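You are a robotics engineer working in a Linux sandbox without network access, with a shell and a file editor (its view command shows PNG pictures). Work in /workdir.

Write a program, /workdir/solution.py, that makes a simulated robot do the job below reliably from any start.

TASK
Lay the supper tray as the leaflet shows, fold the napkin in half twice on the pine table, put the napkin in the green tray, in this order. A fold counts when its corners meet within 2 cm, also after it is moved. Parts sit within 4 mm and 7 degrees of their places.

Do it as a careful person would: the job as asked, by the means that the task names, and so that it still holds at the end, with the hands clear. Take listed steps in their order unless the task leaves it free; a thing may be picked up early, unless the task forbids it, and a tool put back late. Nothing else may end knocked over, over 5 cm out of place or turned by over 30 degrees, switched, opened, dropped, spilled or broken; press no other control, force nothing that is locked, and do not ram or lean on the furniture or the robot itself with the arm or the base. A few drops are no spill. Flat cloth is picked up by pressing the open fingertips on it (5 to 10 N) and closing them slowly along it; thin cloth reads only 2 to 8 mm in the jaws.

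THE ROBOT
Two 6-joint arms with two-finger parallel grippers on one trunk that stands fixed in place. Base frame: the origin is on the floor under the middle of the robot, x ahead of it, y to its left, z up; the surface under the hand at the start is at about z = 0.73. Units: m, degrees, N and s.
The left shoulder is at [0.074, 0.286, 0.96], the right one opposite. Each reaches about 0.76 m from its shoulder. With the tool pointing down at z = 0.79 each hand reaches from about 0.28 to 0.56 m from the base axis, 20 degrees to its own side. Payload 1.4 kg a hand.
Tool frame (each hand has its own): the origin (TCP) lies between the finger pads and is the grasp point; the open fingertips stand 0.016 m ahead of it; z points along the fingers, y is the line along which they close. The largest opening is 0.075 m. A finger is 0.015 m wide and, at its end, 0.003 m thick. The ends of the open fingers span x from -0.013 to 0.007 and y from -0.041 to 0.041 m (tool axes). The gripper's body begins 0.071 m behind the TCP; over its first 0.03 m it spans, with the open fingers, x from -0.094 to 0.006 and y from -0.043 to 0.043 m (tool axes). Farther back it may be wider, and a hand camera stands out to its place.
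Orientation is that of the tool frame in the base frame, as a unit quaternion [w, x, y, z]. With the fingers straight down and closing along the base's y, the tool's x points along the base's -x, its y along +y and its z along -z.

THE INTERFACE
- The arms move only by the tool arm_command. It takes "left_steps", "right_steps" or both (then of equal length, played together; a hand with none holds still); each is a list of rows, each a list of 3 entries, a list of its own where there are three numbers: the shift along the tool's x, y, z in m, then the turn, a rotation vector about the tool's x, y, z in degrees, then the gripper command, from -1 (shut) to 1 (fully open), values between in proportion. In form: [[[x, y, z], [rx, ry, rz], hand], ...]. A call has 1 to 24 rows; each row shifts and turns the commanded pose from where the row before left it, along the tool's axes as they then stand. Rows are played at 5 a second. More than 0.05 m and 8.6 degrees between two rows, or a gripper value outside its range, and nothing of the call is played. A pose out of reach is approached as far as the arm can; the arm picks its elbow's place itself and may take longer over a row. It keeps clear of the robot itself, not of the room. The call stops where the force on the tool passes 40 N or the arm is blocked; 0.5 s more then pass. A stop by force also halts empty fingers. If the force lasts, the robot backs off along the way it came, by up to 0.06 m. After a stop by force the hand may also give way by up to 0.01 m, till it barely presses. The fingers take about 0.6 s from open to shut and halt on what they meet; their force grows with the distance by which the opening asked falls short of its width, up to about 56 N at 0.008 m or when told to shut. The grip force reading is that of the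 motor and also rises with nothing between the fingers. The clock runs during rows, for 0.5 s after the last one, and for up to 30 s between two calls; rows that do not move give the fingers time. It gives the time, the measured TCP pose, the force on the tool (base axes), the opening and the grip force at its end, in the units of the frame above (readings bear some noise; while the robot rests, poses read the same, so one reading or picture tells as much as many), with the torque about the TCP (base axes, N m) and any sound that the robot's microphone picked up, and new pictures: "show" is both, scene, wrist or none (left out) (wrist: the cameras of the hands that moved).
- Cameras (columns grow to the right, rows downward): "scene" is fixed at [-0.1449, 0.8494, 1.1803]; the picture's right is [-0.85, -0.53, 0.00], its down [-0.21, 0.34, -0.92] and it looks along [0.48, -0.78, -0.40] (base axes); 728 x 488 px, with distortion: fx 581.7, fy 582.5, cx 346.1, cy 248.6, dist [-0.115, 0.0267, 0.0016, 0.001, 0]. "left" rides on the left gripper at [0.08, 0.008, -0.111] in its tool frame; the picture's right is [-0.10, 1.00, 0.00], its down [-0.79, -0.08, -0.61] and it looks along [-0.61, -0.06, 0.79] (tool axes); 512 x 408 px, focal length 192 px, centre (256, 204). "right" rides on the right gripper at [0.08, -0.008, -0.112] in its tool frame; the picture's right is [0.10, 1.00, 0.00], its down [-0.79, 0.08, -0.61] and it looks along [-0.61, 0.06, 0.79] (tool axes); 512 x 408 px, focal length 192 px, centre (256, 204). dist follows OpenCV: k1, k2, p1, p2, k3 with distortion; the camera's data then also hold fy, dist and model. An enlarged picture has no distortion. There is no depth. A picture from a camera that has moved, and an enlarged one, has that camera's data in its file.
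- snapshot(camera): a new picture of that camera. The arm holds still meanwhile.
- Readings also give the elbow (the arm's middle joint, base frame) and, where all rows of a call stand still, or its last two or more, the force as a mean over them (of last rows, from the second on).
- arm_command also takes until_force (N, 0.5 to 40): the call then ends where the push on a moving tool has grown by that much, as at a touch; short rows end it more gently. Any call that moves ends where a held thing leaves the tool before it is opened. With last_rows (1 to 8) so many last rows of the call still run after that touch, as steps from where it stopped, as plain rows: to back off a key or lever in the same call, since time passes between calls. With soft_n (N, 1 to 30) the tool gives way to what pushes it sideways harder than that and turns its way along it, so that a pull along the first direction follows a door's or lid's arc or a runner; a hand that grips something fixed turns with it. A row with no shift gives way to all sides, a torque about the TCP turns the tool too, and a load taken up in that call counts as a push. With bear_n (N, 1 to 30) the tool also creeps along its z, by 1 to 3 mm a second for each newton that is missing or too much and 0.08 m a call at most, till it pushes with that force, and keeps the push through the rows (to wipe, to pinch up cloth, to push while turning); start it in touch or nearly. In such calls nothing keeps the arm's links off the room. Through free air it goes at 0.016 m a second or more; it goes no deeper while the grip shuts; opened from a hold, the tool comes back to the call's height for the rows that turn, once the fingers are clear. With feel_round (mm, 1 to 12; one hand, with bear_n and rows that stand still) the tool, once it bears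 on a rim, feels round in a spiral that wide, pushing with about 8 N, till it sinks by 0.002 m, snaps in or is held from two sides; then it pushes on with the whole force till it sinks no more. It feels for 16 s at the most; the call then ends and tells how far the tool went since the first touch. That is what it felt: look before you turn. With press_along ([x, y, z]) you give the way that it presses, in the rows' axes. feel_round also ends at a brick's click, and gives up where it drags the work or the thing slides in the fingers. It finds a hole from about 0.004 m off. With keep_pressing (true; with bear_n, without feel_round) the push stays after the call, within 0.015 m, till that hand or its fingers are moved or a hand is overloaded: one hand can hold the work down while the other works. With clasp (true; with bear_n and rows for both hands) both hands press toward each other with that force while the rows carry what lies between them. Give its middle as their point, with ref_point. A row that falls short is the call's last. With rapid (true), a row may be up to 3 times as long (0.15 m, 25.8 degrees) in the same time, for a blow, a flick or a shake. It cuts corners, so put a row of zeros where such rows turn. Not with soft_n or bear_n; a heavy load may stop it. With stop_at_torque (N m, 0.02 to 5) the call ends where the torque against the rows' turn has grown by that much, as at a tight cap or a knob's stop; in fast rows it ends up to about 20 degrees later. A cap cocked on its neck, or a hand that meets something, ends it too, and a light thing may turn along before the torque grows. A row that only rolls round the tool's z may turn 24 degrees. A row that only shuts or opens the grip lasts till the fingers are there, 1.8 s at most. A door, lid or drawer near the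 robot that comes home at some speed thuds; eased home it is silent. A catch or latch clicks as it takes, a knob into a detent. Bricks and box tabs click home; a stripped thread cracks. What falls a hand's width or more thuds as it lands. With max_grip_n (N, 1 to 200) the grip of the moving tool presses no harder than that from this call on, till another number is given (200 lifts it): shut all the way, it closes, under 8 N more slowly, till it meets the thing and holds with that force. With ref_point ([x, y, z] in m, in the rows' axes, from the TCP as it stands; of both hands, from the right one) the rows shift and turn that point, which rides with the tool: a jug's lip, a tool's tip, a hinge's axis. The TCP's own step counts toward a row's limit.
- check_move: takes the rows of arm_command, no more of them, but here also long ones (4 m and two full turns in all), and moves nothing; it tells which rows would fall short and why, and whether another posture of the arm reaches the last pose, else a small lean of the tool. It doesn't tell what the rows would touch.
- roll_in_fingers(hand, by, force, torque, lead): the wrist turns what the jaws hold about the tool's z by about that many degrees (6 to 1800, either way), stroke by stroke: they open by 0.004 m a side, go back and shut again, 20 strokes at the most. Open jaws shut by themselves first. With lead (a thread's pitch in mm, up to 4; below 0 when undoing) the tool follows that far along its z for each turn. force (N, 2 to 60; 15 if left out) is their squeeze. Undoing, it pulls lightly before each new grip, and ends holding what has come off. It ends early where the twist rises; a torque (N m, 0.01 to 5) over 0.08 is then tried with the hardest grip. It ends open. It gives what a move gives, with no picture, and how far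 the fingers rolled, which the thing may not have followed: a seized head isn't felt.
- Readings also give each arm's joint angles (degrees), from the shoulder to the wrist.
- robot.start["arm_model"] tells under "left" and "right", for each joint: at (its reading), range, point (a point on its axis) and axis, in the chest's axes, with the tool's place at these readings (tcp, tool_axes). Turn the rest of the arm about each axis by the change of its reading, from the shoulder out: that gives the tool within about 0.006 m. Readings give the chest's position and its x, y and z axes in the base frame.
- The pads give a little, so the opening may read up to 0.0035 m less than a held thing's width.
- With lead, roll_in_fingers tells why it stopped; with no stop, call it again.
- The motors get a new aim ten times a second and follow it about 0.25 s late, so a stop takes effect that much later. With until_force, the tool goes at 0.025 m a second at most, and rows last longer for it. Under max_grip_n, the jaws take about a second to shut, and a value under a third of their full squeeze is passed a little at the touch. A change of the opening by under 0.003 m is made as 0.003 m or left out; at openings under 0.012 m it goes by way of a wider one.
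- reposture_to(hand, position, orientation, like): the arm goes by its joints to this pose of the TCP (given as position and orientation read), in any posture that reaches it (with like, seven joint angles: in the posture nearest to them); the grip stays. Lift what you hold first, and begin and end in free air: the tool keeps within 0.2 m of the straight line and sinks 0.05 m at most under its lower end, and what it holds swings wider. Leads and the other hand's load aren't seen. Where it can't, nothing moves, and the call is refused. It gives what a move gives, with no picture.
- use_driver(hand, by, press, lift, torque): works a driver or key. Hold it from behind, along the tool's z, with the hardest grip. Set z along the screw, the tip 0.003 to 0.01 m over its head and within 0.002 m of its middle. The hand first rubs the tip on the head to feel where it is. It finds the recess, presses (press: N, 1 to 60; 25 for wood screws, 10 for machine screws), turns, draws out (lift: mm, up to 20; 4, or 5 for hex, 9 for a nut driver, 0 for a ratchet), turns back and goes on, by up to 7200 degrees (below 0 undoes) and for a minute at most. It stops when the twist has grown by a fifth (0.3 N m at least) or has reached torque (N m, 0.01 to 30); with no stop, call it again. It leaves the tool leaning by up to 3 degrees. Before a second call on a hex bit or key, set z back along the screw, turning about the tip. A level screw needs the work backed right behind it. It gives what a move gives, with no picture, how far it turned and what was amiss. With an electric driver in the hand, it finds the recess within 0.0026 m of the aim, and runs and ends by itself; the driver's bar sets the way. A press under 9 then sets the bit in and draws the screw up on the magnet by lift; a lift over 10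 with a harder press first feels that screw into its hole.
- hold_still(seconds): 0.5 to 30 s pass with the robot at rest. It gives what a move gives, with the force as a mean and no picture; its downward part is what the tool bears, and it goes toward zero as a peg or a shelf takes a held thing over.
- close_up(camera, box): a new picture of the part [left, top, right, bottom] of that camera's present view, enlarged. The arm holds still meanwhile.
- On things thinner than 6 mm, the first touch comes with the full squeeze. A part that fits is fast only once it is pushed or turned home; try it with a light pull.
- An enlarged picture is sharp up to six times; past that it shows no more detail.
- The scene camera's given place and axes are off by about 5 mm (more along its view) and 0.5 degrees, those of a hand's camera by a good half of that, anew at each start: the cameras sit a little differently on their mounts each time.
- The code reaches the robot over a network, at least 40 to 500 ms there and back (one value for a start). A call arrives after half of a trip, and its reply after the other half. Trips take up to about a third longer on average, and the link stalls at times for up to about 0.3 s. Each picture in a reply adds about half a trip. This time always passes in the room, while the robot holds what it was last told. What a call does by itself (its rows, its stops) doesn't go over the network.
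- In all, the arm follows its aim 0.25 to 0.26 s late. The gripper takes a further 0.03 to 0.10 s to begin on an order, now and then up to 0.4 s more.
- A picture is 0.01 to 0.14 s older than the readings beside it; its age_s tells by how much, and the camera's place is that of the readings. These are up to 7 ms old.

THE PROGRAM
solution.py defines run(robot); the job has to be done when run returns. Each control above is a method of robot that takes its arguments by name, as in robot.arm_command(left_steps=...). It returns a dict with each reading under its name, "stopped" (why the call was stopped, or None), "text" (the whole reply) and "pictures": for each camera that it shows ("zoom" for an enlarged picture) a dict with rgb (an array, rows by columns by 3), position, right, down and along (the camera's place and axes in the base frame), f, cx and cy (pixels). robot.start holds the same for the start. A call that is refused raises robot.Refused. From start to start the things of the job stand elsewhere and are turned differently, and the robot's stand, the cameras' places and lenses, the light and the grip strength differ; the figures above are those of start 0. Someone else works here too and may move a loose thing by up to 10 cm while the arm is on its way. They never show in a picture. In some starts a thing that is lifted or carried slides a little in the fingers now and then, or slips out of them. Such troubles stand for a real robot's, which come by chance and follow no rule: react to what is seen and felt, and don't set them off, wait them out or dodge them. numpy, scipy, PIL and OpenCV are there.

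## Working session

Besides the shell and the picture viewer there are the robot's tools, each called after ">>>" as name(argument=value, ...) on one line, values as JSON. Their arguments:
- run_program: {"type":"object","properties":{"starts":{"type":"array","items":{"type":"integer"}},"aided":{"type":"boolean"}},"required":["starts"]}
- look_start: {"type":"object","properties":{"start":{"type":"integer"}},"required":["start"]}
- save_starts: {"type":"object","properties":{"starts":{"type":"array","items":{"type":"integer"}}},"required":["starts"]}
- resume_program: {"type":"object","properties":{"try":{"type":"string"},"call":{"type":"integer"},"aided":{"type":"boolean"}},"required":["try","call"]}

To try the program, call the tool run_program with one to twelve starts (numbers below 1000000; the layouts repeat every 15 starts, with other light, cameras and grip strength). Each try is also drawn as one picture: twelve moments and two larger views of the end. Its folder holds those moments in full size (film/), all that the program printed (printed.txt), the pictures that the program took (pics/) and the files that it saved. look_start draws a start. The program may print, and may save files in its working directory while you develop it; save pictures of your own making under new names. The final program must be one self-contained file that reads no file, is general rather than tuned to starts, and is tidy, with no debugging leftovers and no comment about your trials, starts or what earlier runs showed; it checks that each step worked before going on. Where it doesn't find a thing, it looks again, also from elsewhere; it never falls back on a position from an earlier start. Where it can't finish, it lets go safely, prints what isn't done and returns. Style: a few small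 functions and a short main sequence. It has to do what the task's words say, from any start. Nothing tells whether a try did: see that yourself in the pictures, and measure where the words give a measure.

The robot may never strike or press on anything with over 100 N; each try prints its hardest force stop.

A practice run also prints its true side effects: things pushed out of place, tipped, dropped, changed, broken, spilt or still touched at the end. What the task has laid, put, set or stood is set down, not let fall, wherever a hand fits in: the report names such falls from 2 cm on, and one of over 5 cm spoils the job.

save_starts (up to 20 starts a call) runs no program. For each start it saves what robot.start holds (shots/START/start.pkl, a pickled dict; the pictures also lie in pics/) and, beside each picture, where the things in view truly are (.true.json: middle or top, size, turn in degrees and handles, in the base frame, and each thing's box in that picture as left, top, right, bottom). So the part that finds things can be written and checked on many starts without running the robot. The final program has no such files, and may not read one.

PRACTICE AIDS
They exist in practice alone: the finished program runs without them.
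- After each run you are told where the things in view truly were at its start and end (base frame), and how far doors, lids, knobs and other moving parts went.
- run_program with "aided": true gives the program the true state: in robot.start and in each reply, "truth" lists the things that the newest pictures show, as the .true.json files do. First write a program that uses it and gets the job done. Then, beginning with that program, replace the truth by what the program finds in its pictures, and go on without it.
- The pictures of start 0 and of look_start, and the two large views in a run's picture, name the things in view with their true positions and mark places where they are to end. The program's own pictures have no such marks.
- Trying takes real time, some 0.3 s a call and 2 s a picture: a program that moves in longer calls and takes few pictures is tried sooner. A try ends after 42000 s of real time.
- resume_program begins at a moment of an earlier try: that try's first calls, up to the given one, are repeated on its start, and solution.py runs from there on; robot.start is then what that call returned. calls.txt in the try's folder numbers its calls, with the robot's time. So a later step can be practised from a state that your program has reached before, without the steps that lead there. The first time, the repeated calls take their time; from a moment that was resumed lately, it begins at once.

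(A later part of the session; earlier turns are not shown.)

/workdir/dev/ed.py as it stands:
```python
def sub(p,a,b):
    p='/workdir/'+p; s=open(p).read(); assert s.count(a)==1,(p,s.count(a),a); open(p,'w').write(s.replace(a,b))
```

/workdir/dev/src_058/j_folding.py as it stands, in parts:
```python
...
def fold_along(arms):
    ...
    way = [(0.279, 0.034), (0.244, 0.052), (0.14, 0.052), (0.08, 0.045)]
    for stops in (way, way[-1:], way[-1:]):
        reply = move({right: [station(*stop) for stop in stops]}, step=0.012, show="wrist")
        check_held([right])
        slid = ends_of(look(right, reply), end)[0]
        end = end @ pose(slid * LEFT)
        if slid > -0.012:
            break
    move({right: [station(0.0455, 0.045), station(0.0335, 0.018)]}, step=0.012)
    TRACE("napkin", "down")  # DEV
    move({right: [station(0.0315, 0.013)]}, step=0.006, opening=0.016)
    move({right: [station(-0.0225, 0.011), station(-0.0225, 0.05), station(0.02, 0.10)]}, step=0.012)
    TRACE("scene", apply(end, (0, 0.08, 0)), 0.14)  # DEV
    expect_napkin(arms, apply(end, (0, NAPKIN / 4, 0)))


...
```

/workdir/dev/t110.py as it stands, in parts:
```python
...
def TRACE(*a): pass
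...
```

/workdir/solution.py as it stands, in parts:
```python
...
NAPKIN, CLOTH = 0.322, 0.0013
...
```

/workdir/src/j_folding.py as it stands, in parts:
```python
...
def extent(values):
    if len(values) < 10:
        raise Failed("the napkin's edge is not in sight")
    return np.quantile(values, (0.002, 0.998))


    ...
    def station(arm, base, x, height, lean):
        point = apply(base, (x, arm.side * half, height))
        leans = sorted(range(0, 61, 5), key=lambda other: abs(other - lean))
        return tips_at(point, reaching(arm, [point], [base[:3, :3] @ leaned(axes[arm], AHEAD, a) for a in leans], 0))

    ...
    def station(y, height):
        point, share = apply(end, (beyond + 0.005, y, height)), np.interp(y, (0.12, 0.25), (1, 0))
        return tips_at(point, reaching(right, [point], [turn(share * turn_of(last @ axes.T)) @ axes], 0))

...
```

```bash
cd /workdir && cat src/j_folding.py
```

```text
# ---------------------------------------------------------------- folding the napkin

GATHERING = 0.049    # the opening from which the jaws gather the first fold
INSET = 0.016        # how far from the napkin's sides they do so


def extent(values):
    if len(values) < 10:
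        raise Failed("the napkin's edge is not in sight")
    return np.quantile(values, (0.002, 0.998))


def ends_of(view, frame, height=0.0):
    """Where the napkin begins and ends along this frame's y axis."""
    x, y = cloth_points(from_above(view, TABLE + height), frame).T
    TRACE("NOTE ends", np.round(extent(y[np.abs(x) < 0.02]) * 1e3))  # DEV
    return extent(y[np.abs(x) < 0.02])


def end_of_strip(view, frame, side):
    """How far the middle of the strip's left (1) or right (-1) end lies from this frame's origin."""
    x, y = cloth_points(from_above(view), frame).T
    edge = extent(y[np.abs(x) < 0.02])[int(side > 0)]
    hem = extent(x[np.abs(y - edge + side * 0.025) < 0.01])[1]
    TRACE("NOTE end", round((hem - NAPKIN / 4) * 1e3), round(edge * 1e3))  # DEV
    return np.array([np.clip(hem - NAPKIN / 4, -0.015, 0.015), edge, 0])


def side_of(view, frame):
    """Of the napkin's side at this frame's origin: where it begins and ends along x, and where it lies along y."""
    masks = from_above(view)
    masks["cloth"] = ndimage.binary_dilation(masks["cloth"], iterations=7, mask=masks["pale"])    # seen flat, it pales
    x, y = cloth_points(masks, frame).T
    outward = y * view.arm.side
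    near, far = extent(x[(outward < -0.02) & (outward > -0.06)])
    TRACE("side", view.arm.hand, round(near * 1e3), round(far * 1e3))  # DEV
    return near, far, view.arm.side * extent(outward[np.abs(x) < 0.03])[1]


def from_side(arm, frame, spot):
    """The tool's pose at this spot when it faces the napkin's side as squarely as the arm's reach allows."""
    for yaw in (90, 83, 76):
        with contextlib.suppress(Failed):
            choices = [frame[:3, :3] @ pointing(-arm.side * yaw, tilt) for tilt in range(5, 41, 5)]
            return tips_at(spot, reaching(arm, [spot, spot + HOVER * UP], choices, GATHERING))
    raise Failed("the napkin is out of reach")


def aim_at_middle(arms, frame, biases):
    """The hands' poses on the middles of the napkin's two sides, and how much of each side's length is in rucks."""
    sides = {arm: frame @ pose((0, arm.side * NAPKIN / 2, 0)) for arm in arms}
    targets = {arm: from_side(arm, frame, apply(sides[arm], (0, -arm.side * INSET, CLOTH))) for arm in arms}
    rucks = {}
    for (arm, view), bias in zip(hover(targets, GATHERING).items(), biases):
        near, far, edge = side_of(view, sides[arm])
        if abs(edge) > 0.025 or abs(near + far) > 0.06:
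            spread_napkin(arms, rucked=True)
            raise Failed("the napkin's side is not where it was seen")
        spot = apply(sides[arm], ((near + far) / 2 + bias, edge - arm.side * INSET, CLOTH))
        targets[arm] = from_side(arm, frame, spot)
        rucks[arm] = NAPKIN - (far - near)
    return targets, rucks


def pinch_ridge(frame, targets):
    """Pinch up a ridge across the napkin; for each hand, how much more than half of the cloth lies beyond it."""
    press(targets, 9)
    for arm in targets:
        feel_height(arm, CLOTH)
    rub(targets, 0.018)
    TRACE("napkin", "gathered")  # DEV
    ease_off(targets, 0.005, 0.011)
    reply, ridge = shut(list(targets), 0.009, show="wrist"), 0.021
    TRACE("napkin", "pinched")  # DEV
    return np.array([side_of(look(arm, reply), pose(tip(arm) + arm.side * INSET * frame[:3, 1], frame[:3, :3]))[1]
                     for arm in targets]) + ridge - NAPKIN / 2


def take_by_middle(arms):
    """Spread the napkin and pinch up its middle line, one hand at each side; its frame and the hands' poses."""
    biases = np.zeros(2)
    for leeway in np.linspace(0, 0.005, 9):    # each try leaves a crease
        frame = spread_napkin(arms, rucked=leeway > 0)
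        targets, rucks = aim_at_middle(arms, frame, biases)
        rucked = {arm: targets[arm] for arm in arms if not -0.018 < rucks[arm] < 0.01 + 4 * leeway}
        if not rucked:
            skews = pinch_ridge(frame, targets)
            if np.ptp([*skews, 0]) < 0.0095 + leeway and all(0.0004 < arm.opening < 0.004 for arm in arms):
                return frame, targets
            biases = np.clip(biases + 0.004 * np.sign(skews) * (np.abs(skews) > 0.008), -0.005, 0.005)
        print("Trying the first fold again:", "the napkin is rucked" if rucked else "its middle line was missed")
        smooth(rucked or targets)
    raise Failed("the fingers do not get hold of the napkin's middle line")


def rub(targets, opening):
    """Slowly close or open the fingers while they press at these poses."""
    stroke({arm: [(target, width, arm.load) for width in np.linspace(arm.asked, opening, 7)[1:]]
            for arm, target in targets.items()})


def smooth(targets):
    """Draw a ridge flat by opening the fingers while they press on either side of it."""
    grip(list(targets), 0.032)
    press(targets, 9)
    rub(targets, WIDE)
    TRACE("napkin", "smoothed")  # DEV
    ease_off(targets, 0.01, 0.03, HOVER)


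def place_for_strip(arm):
    """Where the napkin is to lie after its first fold: beyond the tray, its left end in easy reach of this arm."""
    def strain(middles, yaw):
        wrist = middles + (apply(flat_pose(0, 0, 0, yaw), (-0.085, 0.14, 0)) - arm.chain.points[0])[:2]
        too_far = np.maximum(np.linalg.norm(wrist, axis=1) - 0.455, 0)
        return (0.0004 * yaw) ** 2 + 0.015 * (middles[:, 1] - wish[1, 3]) ** 2 + 0.013 * too_far ** 2

    gaps = {"green tray": 0.05, "tray": 0.022, "stand": 0.025, "leaflet": 0.005}
    wish = flat_pose(arm.estimate.get("tray")[0] + 0.22, -0.125)
    return free_place(arm.estimate, (0.1, NAPKIN / 2), gaps, wish, strain)[0]


def fold_across(arms):
    """The first fold: lift the napkin by its middle line and lay it down with both halves trailing."""
    estimate, place = arms[0].estimate, place_for_strip(arms[1])
    TRACE("NOTE strip", np.round(place[:2, 3] - [estimate.get("tray")[0], 0], 3), round(yaw_of(place[:3, 0])))  # DEV
    frame, targets = take_by_middle(arms)
    axes = {arm: frame[:3, :3].T @ targets[arm][:3, :3] for arm in arms}
    half = np.linalg.norm(tip(arms[0]) - tip(arms[1])) / 2 + 0.001
    hem = apply(place, np.linspace((0.1, -half, 0.005), (0.1, half, 0.005), 9))
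    run = np.clip(min(box_gaps(estimate, hem + 0.05 * UP, ["leaflet"]).min() - 0.045,
                      0.66 - np.linalg.norm((hem[0] - arms[1].chain.points[0])[:2])), 0, 0.04)
    TRACE("NOTE strip", "run", round(run * 1e3))  # DEV

    def station(arm, base, x, height, lean):
        point = apply(base, (x, arm.side * half, height))
        leans = sorted(range(0, 61, 5), key=lambda other: abs(other - lean))
        return tips_at(point, reaching(arm, [point], [base[:3, :3] @ leaned(axes[arm], AHEAD, a) for a in leans], 0))

    move({arm: [shifted(arm.tool(), 0.04 * UP), station(arm, frame, 0, 0.175, 10),
                station(arm, place, 0.1 + run, 0.17, 40)] for arm in arms}, step=0.02)
    check_held(arms)
    # On this arc the cloth stays taut, so its hems trail and can't buckle under.
    way = [(0.095 + run, 0.15, 40), (0.0, 0.128, 40), (-0.052, 0.085, 35), (-0.078, 0.035, 25), (-0.09, 0.012, 25)]
    move({arm: [station(arm, place, *stop) for stop in way] for arm in arms}, step=0.02)
    check_held(arms)
    move({arm: [shifted(arm.tool(), (-0.002, 0, 0.004))] for arm in arms}, opening=0.016)
    move({arm: [shifted(arm.tool(), by) for by in ((-0.006, 0, 0.025), (0, 0, 0.075))] for arm in arms}, step=0.015)
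    expect_napkin(arms, place[:3, 3])


def layer_left(arm, end):
    """Whether cloth still lies flat beyond the outer finger, which then has taken the top layer alone."""
    beyond = np.abs((GRID - tip(arm)[:2]) @ end[:2, :2] - (0.015, 0.021)) < (0.01, 0.007)
    return from_above(glance(arm))["cloth"][beyond.all(axis=2)].mean() > 0.5


def scoop_end(arm, end):
    """Gather both layers at this frame's origin: one finger holds them down, the other sweeps in from the table.

    It tells the hand's axes, and how far beyond the strip's middle line the hand holds.
    """
    wide, narrow, force, depth = 0.052, 0.022, 6, 0.044
    axes = reaching(arm, [apply(end, (0, -0.02, height)) for height in (0, HOVER)],
                    [end[:3, :3] @ pointing(0, tilt) for tilt in range(20, 36, 2)], wide)

    def sweep(opening):
        rolled = leaned(axes, -end[:3, 1], np.degrees(step / opening))
        return finger_at(apply(end, (0, -depth, 2 * CLOTH)), rolled, -end[:3, 1], opening)

    # A thin hold means that the cloth slid away under the inner finger, so that finger is then set lower.
    for step, thinnest, straight_hem in ((0.002, 0.00205, 1), (0.001, 0.0018, 0), (0.0014, 0.0014, 0)):
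        end = end @ pose(end_of_strip(hover({arm: sweep(wide)}, wide)[arm], end, 1) * (straight_hem, 1, 1))
        press({arm: sweep(wide)}, force)
        feel_height(arm, CLOTH)
        TRACE("tips", arm)  # DEV
        stroke({arm: [(sweep(opening), opening, force) for opening in np.linspace(wide, narrow, 8)[1:]]})
        ease_off({arm: advanced(arm.tool(), 0.3 * difference(arm.tool(), sweep(narrow)))}, 0.004, 0.008)
        TRACE("tips", arm)  # DEV
        shut([arm], 0.007)
        for _ in range(3):
            if arm.opening > 0.004:    # the hem stands across the jaws; it turns when they move off it
                grip([arm], 0.018, 2)
                steer({arm: shifted(arm.tool(), 0.006 * end[:3, 0])})
                grip([arm], 0.0, 3)
                thinnest = min(thinnest, 0.0018)
                TRACE("NOTE unjam", round(arm.opening * 1e3, 1))  # DEV
        TRACE("tips", arm)  # DEV
        TRACE("picture0", arm)  # DEV
        TRACE("napkin", "scooped")  # DEV
        if thinnest < arm.opening < 0.004 and not layer_left(arm, end):
            return axes, (tip(arm) - end[:3, 3]) @ end[:3, 0]
        grip([arm], narrow, 2)
        move({arm: [shifted(arm.tool(), HOVER * UP)]}, step=0.012)
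    raise Failed("the fingers do not hold the two layers neatly")


def find_folded(arms, shares, within):
    """The frame of the napkin, which should be folded to these shares of its depth and width."""
    corners, model = find_napkin(arms)[0], SQUARE * (*shares, 0) * NAPKIN / 2
    frame = frame_of(corners, model)
    if np.linalg.norm(corners - apply(frame, model), axis=1).max() > within:
        raise Failed("the napkin's corners do not meet")
    return frame


def crease(arm, edge, spots, yaw, opening):
    """Press the fold at this frame's origin flat, with the fingertips at these spots."""
    def target(x, y):
        point = apply(edge, (x, y, 3 * CLOTH))
        choices = [edge[:3, :3] @ pointing(yaw, tilt) for tilt in (10, 15, 20, 25, 30, 35, 5)]
        return {arm: tips_at(point, reaching(arm, [point, point + HOVER * UP], choices, opening))}

    edge = edge @ pose(ends_of(hover(target(0, -0.02), opening)[arm], edge, 0.008)[1] * LEFT)
    for spot in spots:
        move({arm: [shifted(target(*spot)[arm], 0.04 * UP)]})
        press(target(*spot), 8)
        ease_off(target(*spot), 0.01, 0.025, 0.04)


def stripe_gaps(view, end):
    """Where along this frame's x axis the stripe next to the napkin's open end is covered or bent."""
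    x, y = ((GRID[from_above(view, TABLE + 4 * CLOTH)["white"]] - end[:2, 3]) @ end[:2, :2]).T
    bins, lines = np.linspace(-0.06, 0.06, 16), []
    for skew in np.arange(-0.25, 0.26, 0.05):
        cells = np.histogram2d(x, y - skew * x, (bins, np.linspace(0.018, 0.066, 13)))[0]
        lines += list((cells[:, 1:] + cells[:, :-1]).T > 0)
    return bins[1:][~max(lines, key=np.sum)] - 0.004


def skim(arm, way, opening):
    """Go down from the first of these poses to the second, and on through the others close above the cloth."""
    move({arm: way[:1]}, opening=opening)
    move({arm: way[1:2]}, step=0.012)
    steer({arm: way[1]})
    move({arm: way[2:]}, step=0.008)


def lay_wings(arm, end):
    """Where a corner of the top layer stays turned back, hook a finger under it and tip it over; the end's frame."""
    arc = np.array([(0.03, 0.105, 0.06), (0.03, 0.105, 0.011), (0.04, 0.062, 0.01), (0.045, 0.055, 0.022),
                    (0.047, 0.04, 0.029), (0.05, 0.02, 0.022), (0.05, 0.005, 0.012), (0.05, -0.02, 0.011),
                    (0.05, -0.02, 0.06)])
    choices = [leaned(pointing(0, tilt), -LEFT, lean) for lean in (20, 10, 0) for tilt in (20, 15, 25, 30, 10, 35, 5)]
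    side = 0
    for _ in range(4):
        above = apply(end, (0, 0.04, 0.04))
        axes = reaching(arm, [above + HOVER * UP], [end[:3, :3] @ pointing(0, tilt) for tilt in (20, 25, 30)], 0.016)
        view = look(arm, move({arm: [tips_at(above + HOVER * UP, axes)]}, opening=0.016, show="wrist"))
        end = end @ pose(ends_of(view, end)[0] * LEFT)
        gaps = stripe_gaps(view, end)
        TRACE("NOTE gaps", np.round(gaps * 1e3))  # DEV
        TRACE("napkin", "wings")  # DEV
        if not len(gaps):
            break
        side = -side if side and np.ptp(gaps) > 0.06 else np.copysign(1, gaps.mean())
        points = apply(end, arc * (side, 1, 1))
        axes = reaching(arm, points, [end[:3, :3] @ choice for choice in choices], 0)
        skim(arm, [tips_at(point, axes) for point in points], 0.0)
    return end


def press_corner(arm, end):
    """Stroke the outermost corner out and press it down, as it may have been bent."""
    points = apply(end, [(0.035, 0.055, 0.05), (0.035, 0.055, 0.011), (0.063, 0.022, 0.01)])
    axes = reaching(arm, points, [end[:3, :3] @ pointing(0, tilt) for tilt in (20, 15, 25, 30, 10, 35, 5)], 0.028)
    skim(arm, [tips_at(point, axes) for point in points], 0.028)
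    target = tips_at(points[-1] - 0.007 * UP, axes)
    stroke({arm: [(target, arm.asked, force) for force in (0, 3, 6, 8, 8)]})
    ease_off({arm: target}, 0.01, 0.025, HOVER)


def fold_along(arms):
    """The second fold: roll the strip's left end over to its right end, low above the cloth, and stroke it out."""
    left, right = arms
    strip = find_folded(arms, (0.48, 1), 0.02)
    TRACE("napkin", "FOLD1")  # DEV
    move({left: [lookout(0.3, 0.2, 1.02, -10, 15)]})
    # Left round, the first fold is a stiff tube that would wind up instead of bending over.
    first_fold = strip @ flat_pose(-0.24 * NAPKIN, 0.08, 0, 90)
    crease(right, first_fold, [(x, -0.012) for x in (-0.05, -0.03, 0.03, 0.05)], -90, 0.04)
    TRACE("napkin", "pressed")  # DEV
    axes, beyond = scoop_end(right, strip @ pose(NAPKIN / 2 * LEFT))
    end = strip @ pose(-NAPKIN / 2 * LEFT)
    last = reaching(right, [apply(end, (0, y, 0.01)) for y in (-0.02, 0.04)],
                    [end[:3, :3] @ pointing(0, tilt) for tilt in (20, 25, 30, 15)], 0.016)

    def station(y, height):
        point, share = apply(end, (beyond + 0.005, y, height)), np.interp(y, (0.12, 0.25), (1, 0))
        return tips_at(point, reaching(right, [point], [turn(share * turn_of(last @ axes.T)) @ axes], 0))

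    way = [(0.279, 0.034), (0.244, 0.052), (0.14, 0.052), (0.08, 0.045)]
    for stops in (way, way[-1:], way[-1:]):
        reply = move({right: [station(*stop) for stop in stops]}, step=0.012, show="wrist")
        check_held([right])
        slid = end_of_strip(look(right, reply), end, -1)
        end = end @ pose(slid)
        if slid[1] > -0.012:
            break
    move({right: [station(0.047, 0.045), station(0.035, 0.018)]}, step=0.012)
    TRACE("napkin", "down")  # DEV
    move({right: [station(0.033, 0.013)]}, step=0.006, opening=0.016)
    move({right: [station(-0.0225, 0.011), station(-0.0225, 0.06)]}, step=0.012)
    end = lay_wings(right, end)
    press_corner(right, end)
    expect_napkin(arms, apply(end, (0, NAPKIN / 4, 0)))
    TRACE("scene", apply(end, (0, 0.08, 0)), 0.14)  # DEV


def take_by_fold(arm, edge):
    """Slide one finger under the fold at this frame's origin and shut the other on it; the hand's tilt."""
    wide, lift, outward = 0.04, 0.027, edge[:3, 1]
    axes = reaching(arm, [apply(edge, (0, y, z)) for y, z in ((-0.03, 0.02), (0, 0.02), (0, 0.02 + HOVER))],
                    [edge[:3, :3] @ leaned(pointing(0, tilt), -LEFT, lean)
                     for lean in (58, 52, 45) for tilt in np.arange(5, 41, 2.5)], wide)

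    def below(y, height=0.002, opening=wide, flatter=0):
        return finger_at(apply(edge, (0, y, height)), leaned(axes, -outward, flatter), outward, opening)

    more = next((more for more in (8, 4) if ease_of(arm, below(-0.008, lift, 0, more), 0) > 0.7), 0)
    TRACE("NOTE more", more)  # DEV
    # A thin hold has only the outer layer. A fold that has no overhang gets one when its foot is pushed in.
    for depth, thinnest in ((0.019, 0.00185), (0.029, 0.0016), (0.036, 0.001)):
        fold = ends_of(hover({arm: below(0.012)}, wide)[arm], edge, 0.008)[1]
        if abs(fold) > 0.03:
            raise Failed("the fold is not where it was seen")
        press({arm: below(fold + 0.01)}, 2.5)
        felt = (arm.tool() - below(0))[2, 3]
        stroke({arm: [(below(fold + y, felt + 0.002), wide, 0.3) for y in np.linspace(0.01, -depth - 0.003, 6)]})
        TRACE("drift", "under", {arm: below(fold - depth, felt + 0.002)})  # DEV
        TRACE("tips", arm)  # DEV
        # The better the jaws are in line with the cloth, the less they roll its outer layer round the fold.
        rows = [(0.008, wide, more / 2)] + [(lift - 0.3 * width, width, more) for width in np.linspace(wide, 0, 7)]
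        stroke({arm: [(below(fold - depth, felt + height, width, flatter), width, 0)
                      for height, width, flatter in rows]})
        TRACE("tips", arm)  # DEV
        TRACE("HELD", round(arm.opening * 1e3, 1))  # DEV
        TRACE("napkin", "held")  # DEV
        if arm.opening > thinnest:
            return np.degrees(np.arcsin(edge[:3, 0] @ axes[:, 2]))
        grip([arm], wide, 2)
        move({arm: [below(fold + 0.015, felt + lift)]}, step=0.015)
    raise Failed("the fingers do not get hold of the fold")


def draw_into_tray(arm, tilt):
    """Draw the napkin over the green tray's rim, its open end trailing, and lay it down inside."""
    green = arm.estimate.where("green tray")

    def station(y, height, lean):
        for ahead, back, raised in itertools.product((0, 0.01, 0.025), range(0, 41, 8), (0, 12, 24)):
            axes = green[:3, :3] @ leaned(pointing(0, tilt - back), -LEFT, lean - raised)
            target = tips_at(apply(green, (ahead, y, height)), axes)
            if ease_of(arm, target, 0.016) > 0.6 and allowed(arm, [shifted(target, -0.005 * AHEAD)], arm.asked):
                TRACE("station", ahead, back, raised)  # DEV
                return target
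        raise Failed("the green tray is out of reach")

    move({arm: [shifted(arm.tool(), (0, 0.02, 0.03))]}, step=0.012)
    for stop in [(-0.17, 0.075, 42), (-0.07, 0.065, 42), (0, 0.055, 42), (0.066, 0.04, 30), (0.07, 0.025, 25)]:
        move({arm: [station(*stop)]}, step=0.016)
        check_held([arm])
    TRACE("scene", tip(arm) - (0, 0.06, 0.02), 0.17)  # DEV
    TRACE("napkin", "carried")  # DEV
    grip([arm], 0.016, 2)
    for stop in [(0.1, 0.07, 25), (0.08, 0.13, 12)]:
        move({arm: [station(*stop)]}, step=0.02)


def put_away(arms):
    """Crease the napkin's last fold, take it there and put it in the green tray."""
    left, right = arms
    edge = find_folded(arms, (0.48, 0.51), 0.027) @ pose(NAPKIN / 4 * LEFT)
    TRACE("napkin", "FOLD2")  # DEV
    crease(right, edge, [(x, -0.02) for x in (0.04, -0.04, 0)], 0, 0.014)    # so that it can't roll when it is gripped
    TRACE("napkin", "creased")  # DEV
    if np.linalg.norm((edge[:3, 3] - left.chain.points[0])[:2]) > 0.655:    # too far for the left hand
        spot = apply(edge, (0, -0.025, 2 * CLOTH))
        pull({right: [(spot, spot + 0.06 * edge[:3, 1])]})
        edge = edge @ pose(0.06 * LEFT)
        TRACE("napkin", "drawn")  # DEV
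    move({right: [shifted(right.tool(), (-0.035, 0, 0.065)), lookout(0.33, -0.33, 0.95, 20, 5)]})
    TRACE("scene", edge[:3, 3], 0.12)  # DEV
    draw_into_tray(left, take_by_fold(left, edge))
    inside = np.abs(cloth_points(overview(arms), left.estimate.where("green tray"))).max(axis=1) < GREEN_HALF + 0.01
    TRACE("NOTE inside", round(inside.mean(), 3), len(inside))  # DEV
    TRACE("scene", left.estimate.get("green tray")[:3], 0.14)  # DEV
    TRACE("napkin", "TRAY")  # DEV
    if inside.mean() < 0.95:
        raise Failed("the napkin is not inside the green tray")
```

```bash
cd /workdir && cat src/k_main.py
```

```text
# ---------------------------------------------------------------- the job

def leave_cloth(arms):
    """Open the fingers and raise the hands that are near the table."""
    rows = {}
    for arm in arms:
        if tip(arm)[2] < CLEAR:
            arm.load, eased = 0.0, advanced(arm.aim, difference(arm.aim, arm.reading) / 2)
            rows[arm] = [(eased, arm.asked)] + [(shifted(arm.reading, height * UP), max(arm.asked, 0.02))
                                                for height in (0.003, 0.006, 0.02, 0.04, 0.06)]
    if rows:
        play(rows)


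def attempt(step, arms):
    """Do a step with the napkin, and try again if it fails."""
    for tries_left in reversed(range(4)):
        try:
            return step(arms)
        except Failed as trouble:
            leave_cloth(arms)
            if not tries_left:
                raise
            print(f"Trying again: {trouble}")


def lay_tray(arms):
    left, right = arms
    move({left: [lookout(0.33, 0.4, 0.93, 0)]})
    search(right, list(VESSELS))
    for name in VESSELS:
        lay(right, name, seen=True)
    travel(right, shifted(right.tool(), HOVER * UP), WIDE)
    expect_napkin(arms, sum(left.estimate.get(name)[:3] for name in TRAYS) / 2 + 0.12 * AHEAD)
    attempt(spread_napkin, arms)    # it may cover a chopstick
    move({left: [shifted(left.tool(), 0.05 * LEFT), lookout(0.33, 0.4, 0.93, 0)]})
    for name in STICKS:
        lay(right, name)
    for tries in range(6):
        square_sticks(right)
        wrong = misplaced(right, min(0.0034 + 0.0002 * tries, 0.004))
        TRACE("final", right)  # DEV
        if not wrong:
            return
        for name in wrong:
            if tries % 3 == 2 or not in_place(right.estimate, name, 0.0034, across=0.5):
                # Close up, a chopstick is seen at a slant, so part of its offset along its length would come again.
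                along = offset_of(right.estimate, name)[1, 3]
                lay(right, name, True, np.clip(-0.6 * along, -0.0025, 0.0025) * (name in STICKS and abs(along) < 0.008))
    raise Failed(f"the {wrong[0]} is not in its place")


def run(robot):
    estimate = Estimate()
    arms = [Arm(robot, hand, estimate) for hand in HANDS]
    TRACE("arms", arms)  # DEV
    undone = ["laying the tray", "the first fold", "the second fold", "putting the napkin in the green tray"]
    try:
        survey(arms)
        lay_tray(arms)
        for step in (fold_across, fold_along, put_away):
            undone.pop(0)
            attempt(step, arms)
    except (Failed, robot.Refused) as trouble:
        print(f"Not done: {', '.join(undone)} ({trouble})")
        for arm in arms:
            with contextlib.suppress(robot.Refused):
                let_go(arm)
```

```bash
cd /workdir/dev && python3 - <<'EOF'
from ed import sub
sub('src/j_folding.py','''    hem = extent(x[np.abs(y - edge + side * 0.025) < 0.01])[1]
    TRACE("NOTE end", round((hem - NAPKIN / 4) * 1e3), round(edge * 1e3))  # DEV
    return np.array([np.clip(hem - NAPKIN / 4, -0.015, 0.015), edge, 0])
''','''    near, far = extent(x[np.abs(y - edge + side * 0.025) < 0.01])
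    middle = (2 * (min(near, far - 0.148) + NAPKIN / 4) + far - NAPKIN / 4) / 3    # the far hem is seen at a slant
    TRACE("NOTE end", round(middle * 1e3), round(edge * 1e3))  # DEV
    return np.array([np.clip(middle, -0.02, 0.02), edge, 0])
''')
sub('src/j_folding.py','beyond + 0.005','beyond + 0.001')
sub('src/j_folding.py','[station(0.047, 0.045), station(0.035, 0.018)]','[station(0.0455, 0.045), station(0.0335, 0.018)]')
sub('src/j_folding.py','[station(0.033, 0.013)]','[station(0.0315, 0.013)]')
EOF
cd /workdir && cat dev/t146.py | head -70; python3 dev/build.py final; awk 'length>120' solution.py; grep -c "TRACE\|DEV" solution.py; wc -l solution.py; cp solution.py dev/final_104.py
```

```text
"""tracking error at the landing; y predictors"""
from off import *
import re,os
VERB[0]=False
R=[];N=[]
for d in sorted(sum((glob.glob('/workdir/runs/%s_*'%r) for r in sys.argv[1:]),[])):
    name=d.split('/')[-1]; ids=[]; hov=[]; marks=[]; f2=None; land=None; n=0
    for l in open(d+'/out.txt'):
        m=re.match(r'#(\d+)',l)
        if m: n=int(m.group(1))
        if m and ('close_up' in l or 'snapshot' in l) and 'scene' not in l: ids.append(n)
        if m and "'wrist'" in l: hov.append(n)
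        if 'napkin scooped' in l and land is None: marks.append((hov[-1],ids[-1]))
        if 'napkin down' in l and land is None: land=(hov[-1],n)
        if 'napkin creased' in l and f2 is None: f2=A(eval(l[l.index('[['):l.index(']]')+2]))*1e3
    if len(marks)!=1 or f2 is None or name[9:] in('383','400'): continue
    log=load(name); h,i=marks[-1]
    def after(k):
        v=view_at(log,k,'right'); e=pickle.loads(log[k+1][3])[0]; v.arm.estimate.__dict__.update(e); return View(v.arm,log[k][2]['pictures']['right'])
    C=A(truth_at(log,h)['napkin']['own_corners']); yaw=yaw_of(C[1]-C[0])-90; Rz=flat_pose(0,0,0,yaw)[:3,:3]
    def track(k):
        a=at_call(log,k)['right']; aim=pickle.loads(log[k][3])[1][1]['aim']
        for s,r,_ in log[k][1]['right_steps']: aim=aim@pose(s,turn(np.radians(r)))
        return (apply(a.reading,(0,0,TIP))-apply(aim,(0,0,TIP)))@Rz*1e3
    def edges(v,F,side):
        x,y=cloth_points(from_above(v),F).T; e=extent(y[abs(x)<.02])[int(side>0)]
        band=abs(y-e+side*.025)<.01; near,far=extent(x[band]); return A([near,far,e])*1e3
    FL=flat_pose(*tip(view_at(log,i).arm)[:2],TABLE,yaw); k=land[1]
    FR=flat_pose(*tip(at_call(log,k)['right'])[:2],TABLE,yaw)
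    L=edges(after(h),FL,1); Q=edges(after(land[0]),FR,-1); rel=(f2-f2[0])@Rz
    R.append([max(rel[1,0],rel[2,0])-max(0,rel[3,0]),(rel[1,1]+rel[2,1]-rel[3,1])/2,*(L-Q)[:2],L[2],Q[2],*track(k),*track(k+1),(tip(at_call(log,k)['right'])[2]-TABLE)*1e3]); N.append(name[9:])
R=A(R); pickle.dump((N,R),open('t146.pkl','wb'))
print('cols: 0 outx, 1 outy, 2 near, 3 far, 4 yL, 5 yR, 6-8 track, 9-11 track next, 12 z'); print('mean',R.mean(0).round(1),'\nsd',R.std(0).round(1)); print(np.round(np.corrcoef(R.T)[:2],2))
for o,cols in ((0,[2]),(0,[2,3]),(0,[6]),(0,[2,3,6]),(0,[2,3,9]),(1,[0]),(1,[0,4,5]),(1,[0,5,12]),(1,[0,7])):
    X=np.c_[R[:,cols],np.ones(len(R))]; w=np.linalg.lstsq(X,R[:,o],rcond=None)[0]; print(o,cols,w.round(2),(R[:,o]-X@w).std().round(2))
1880 lines
0
1880 solution.py
```

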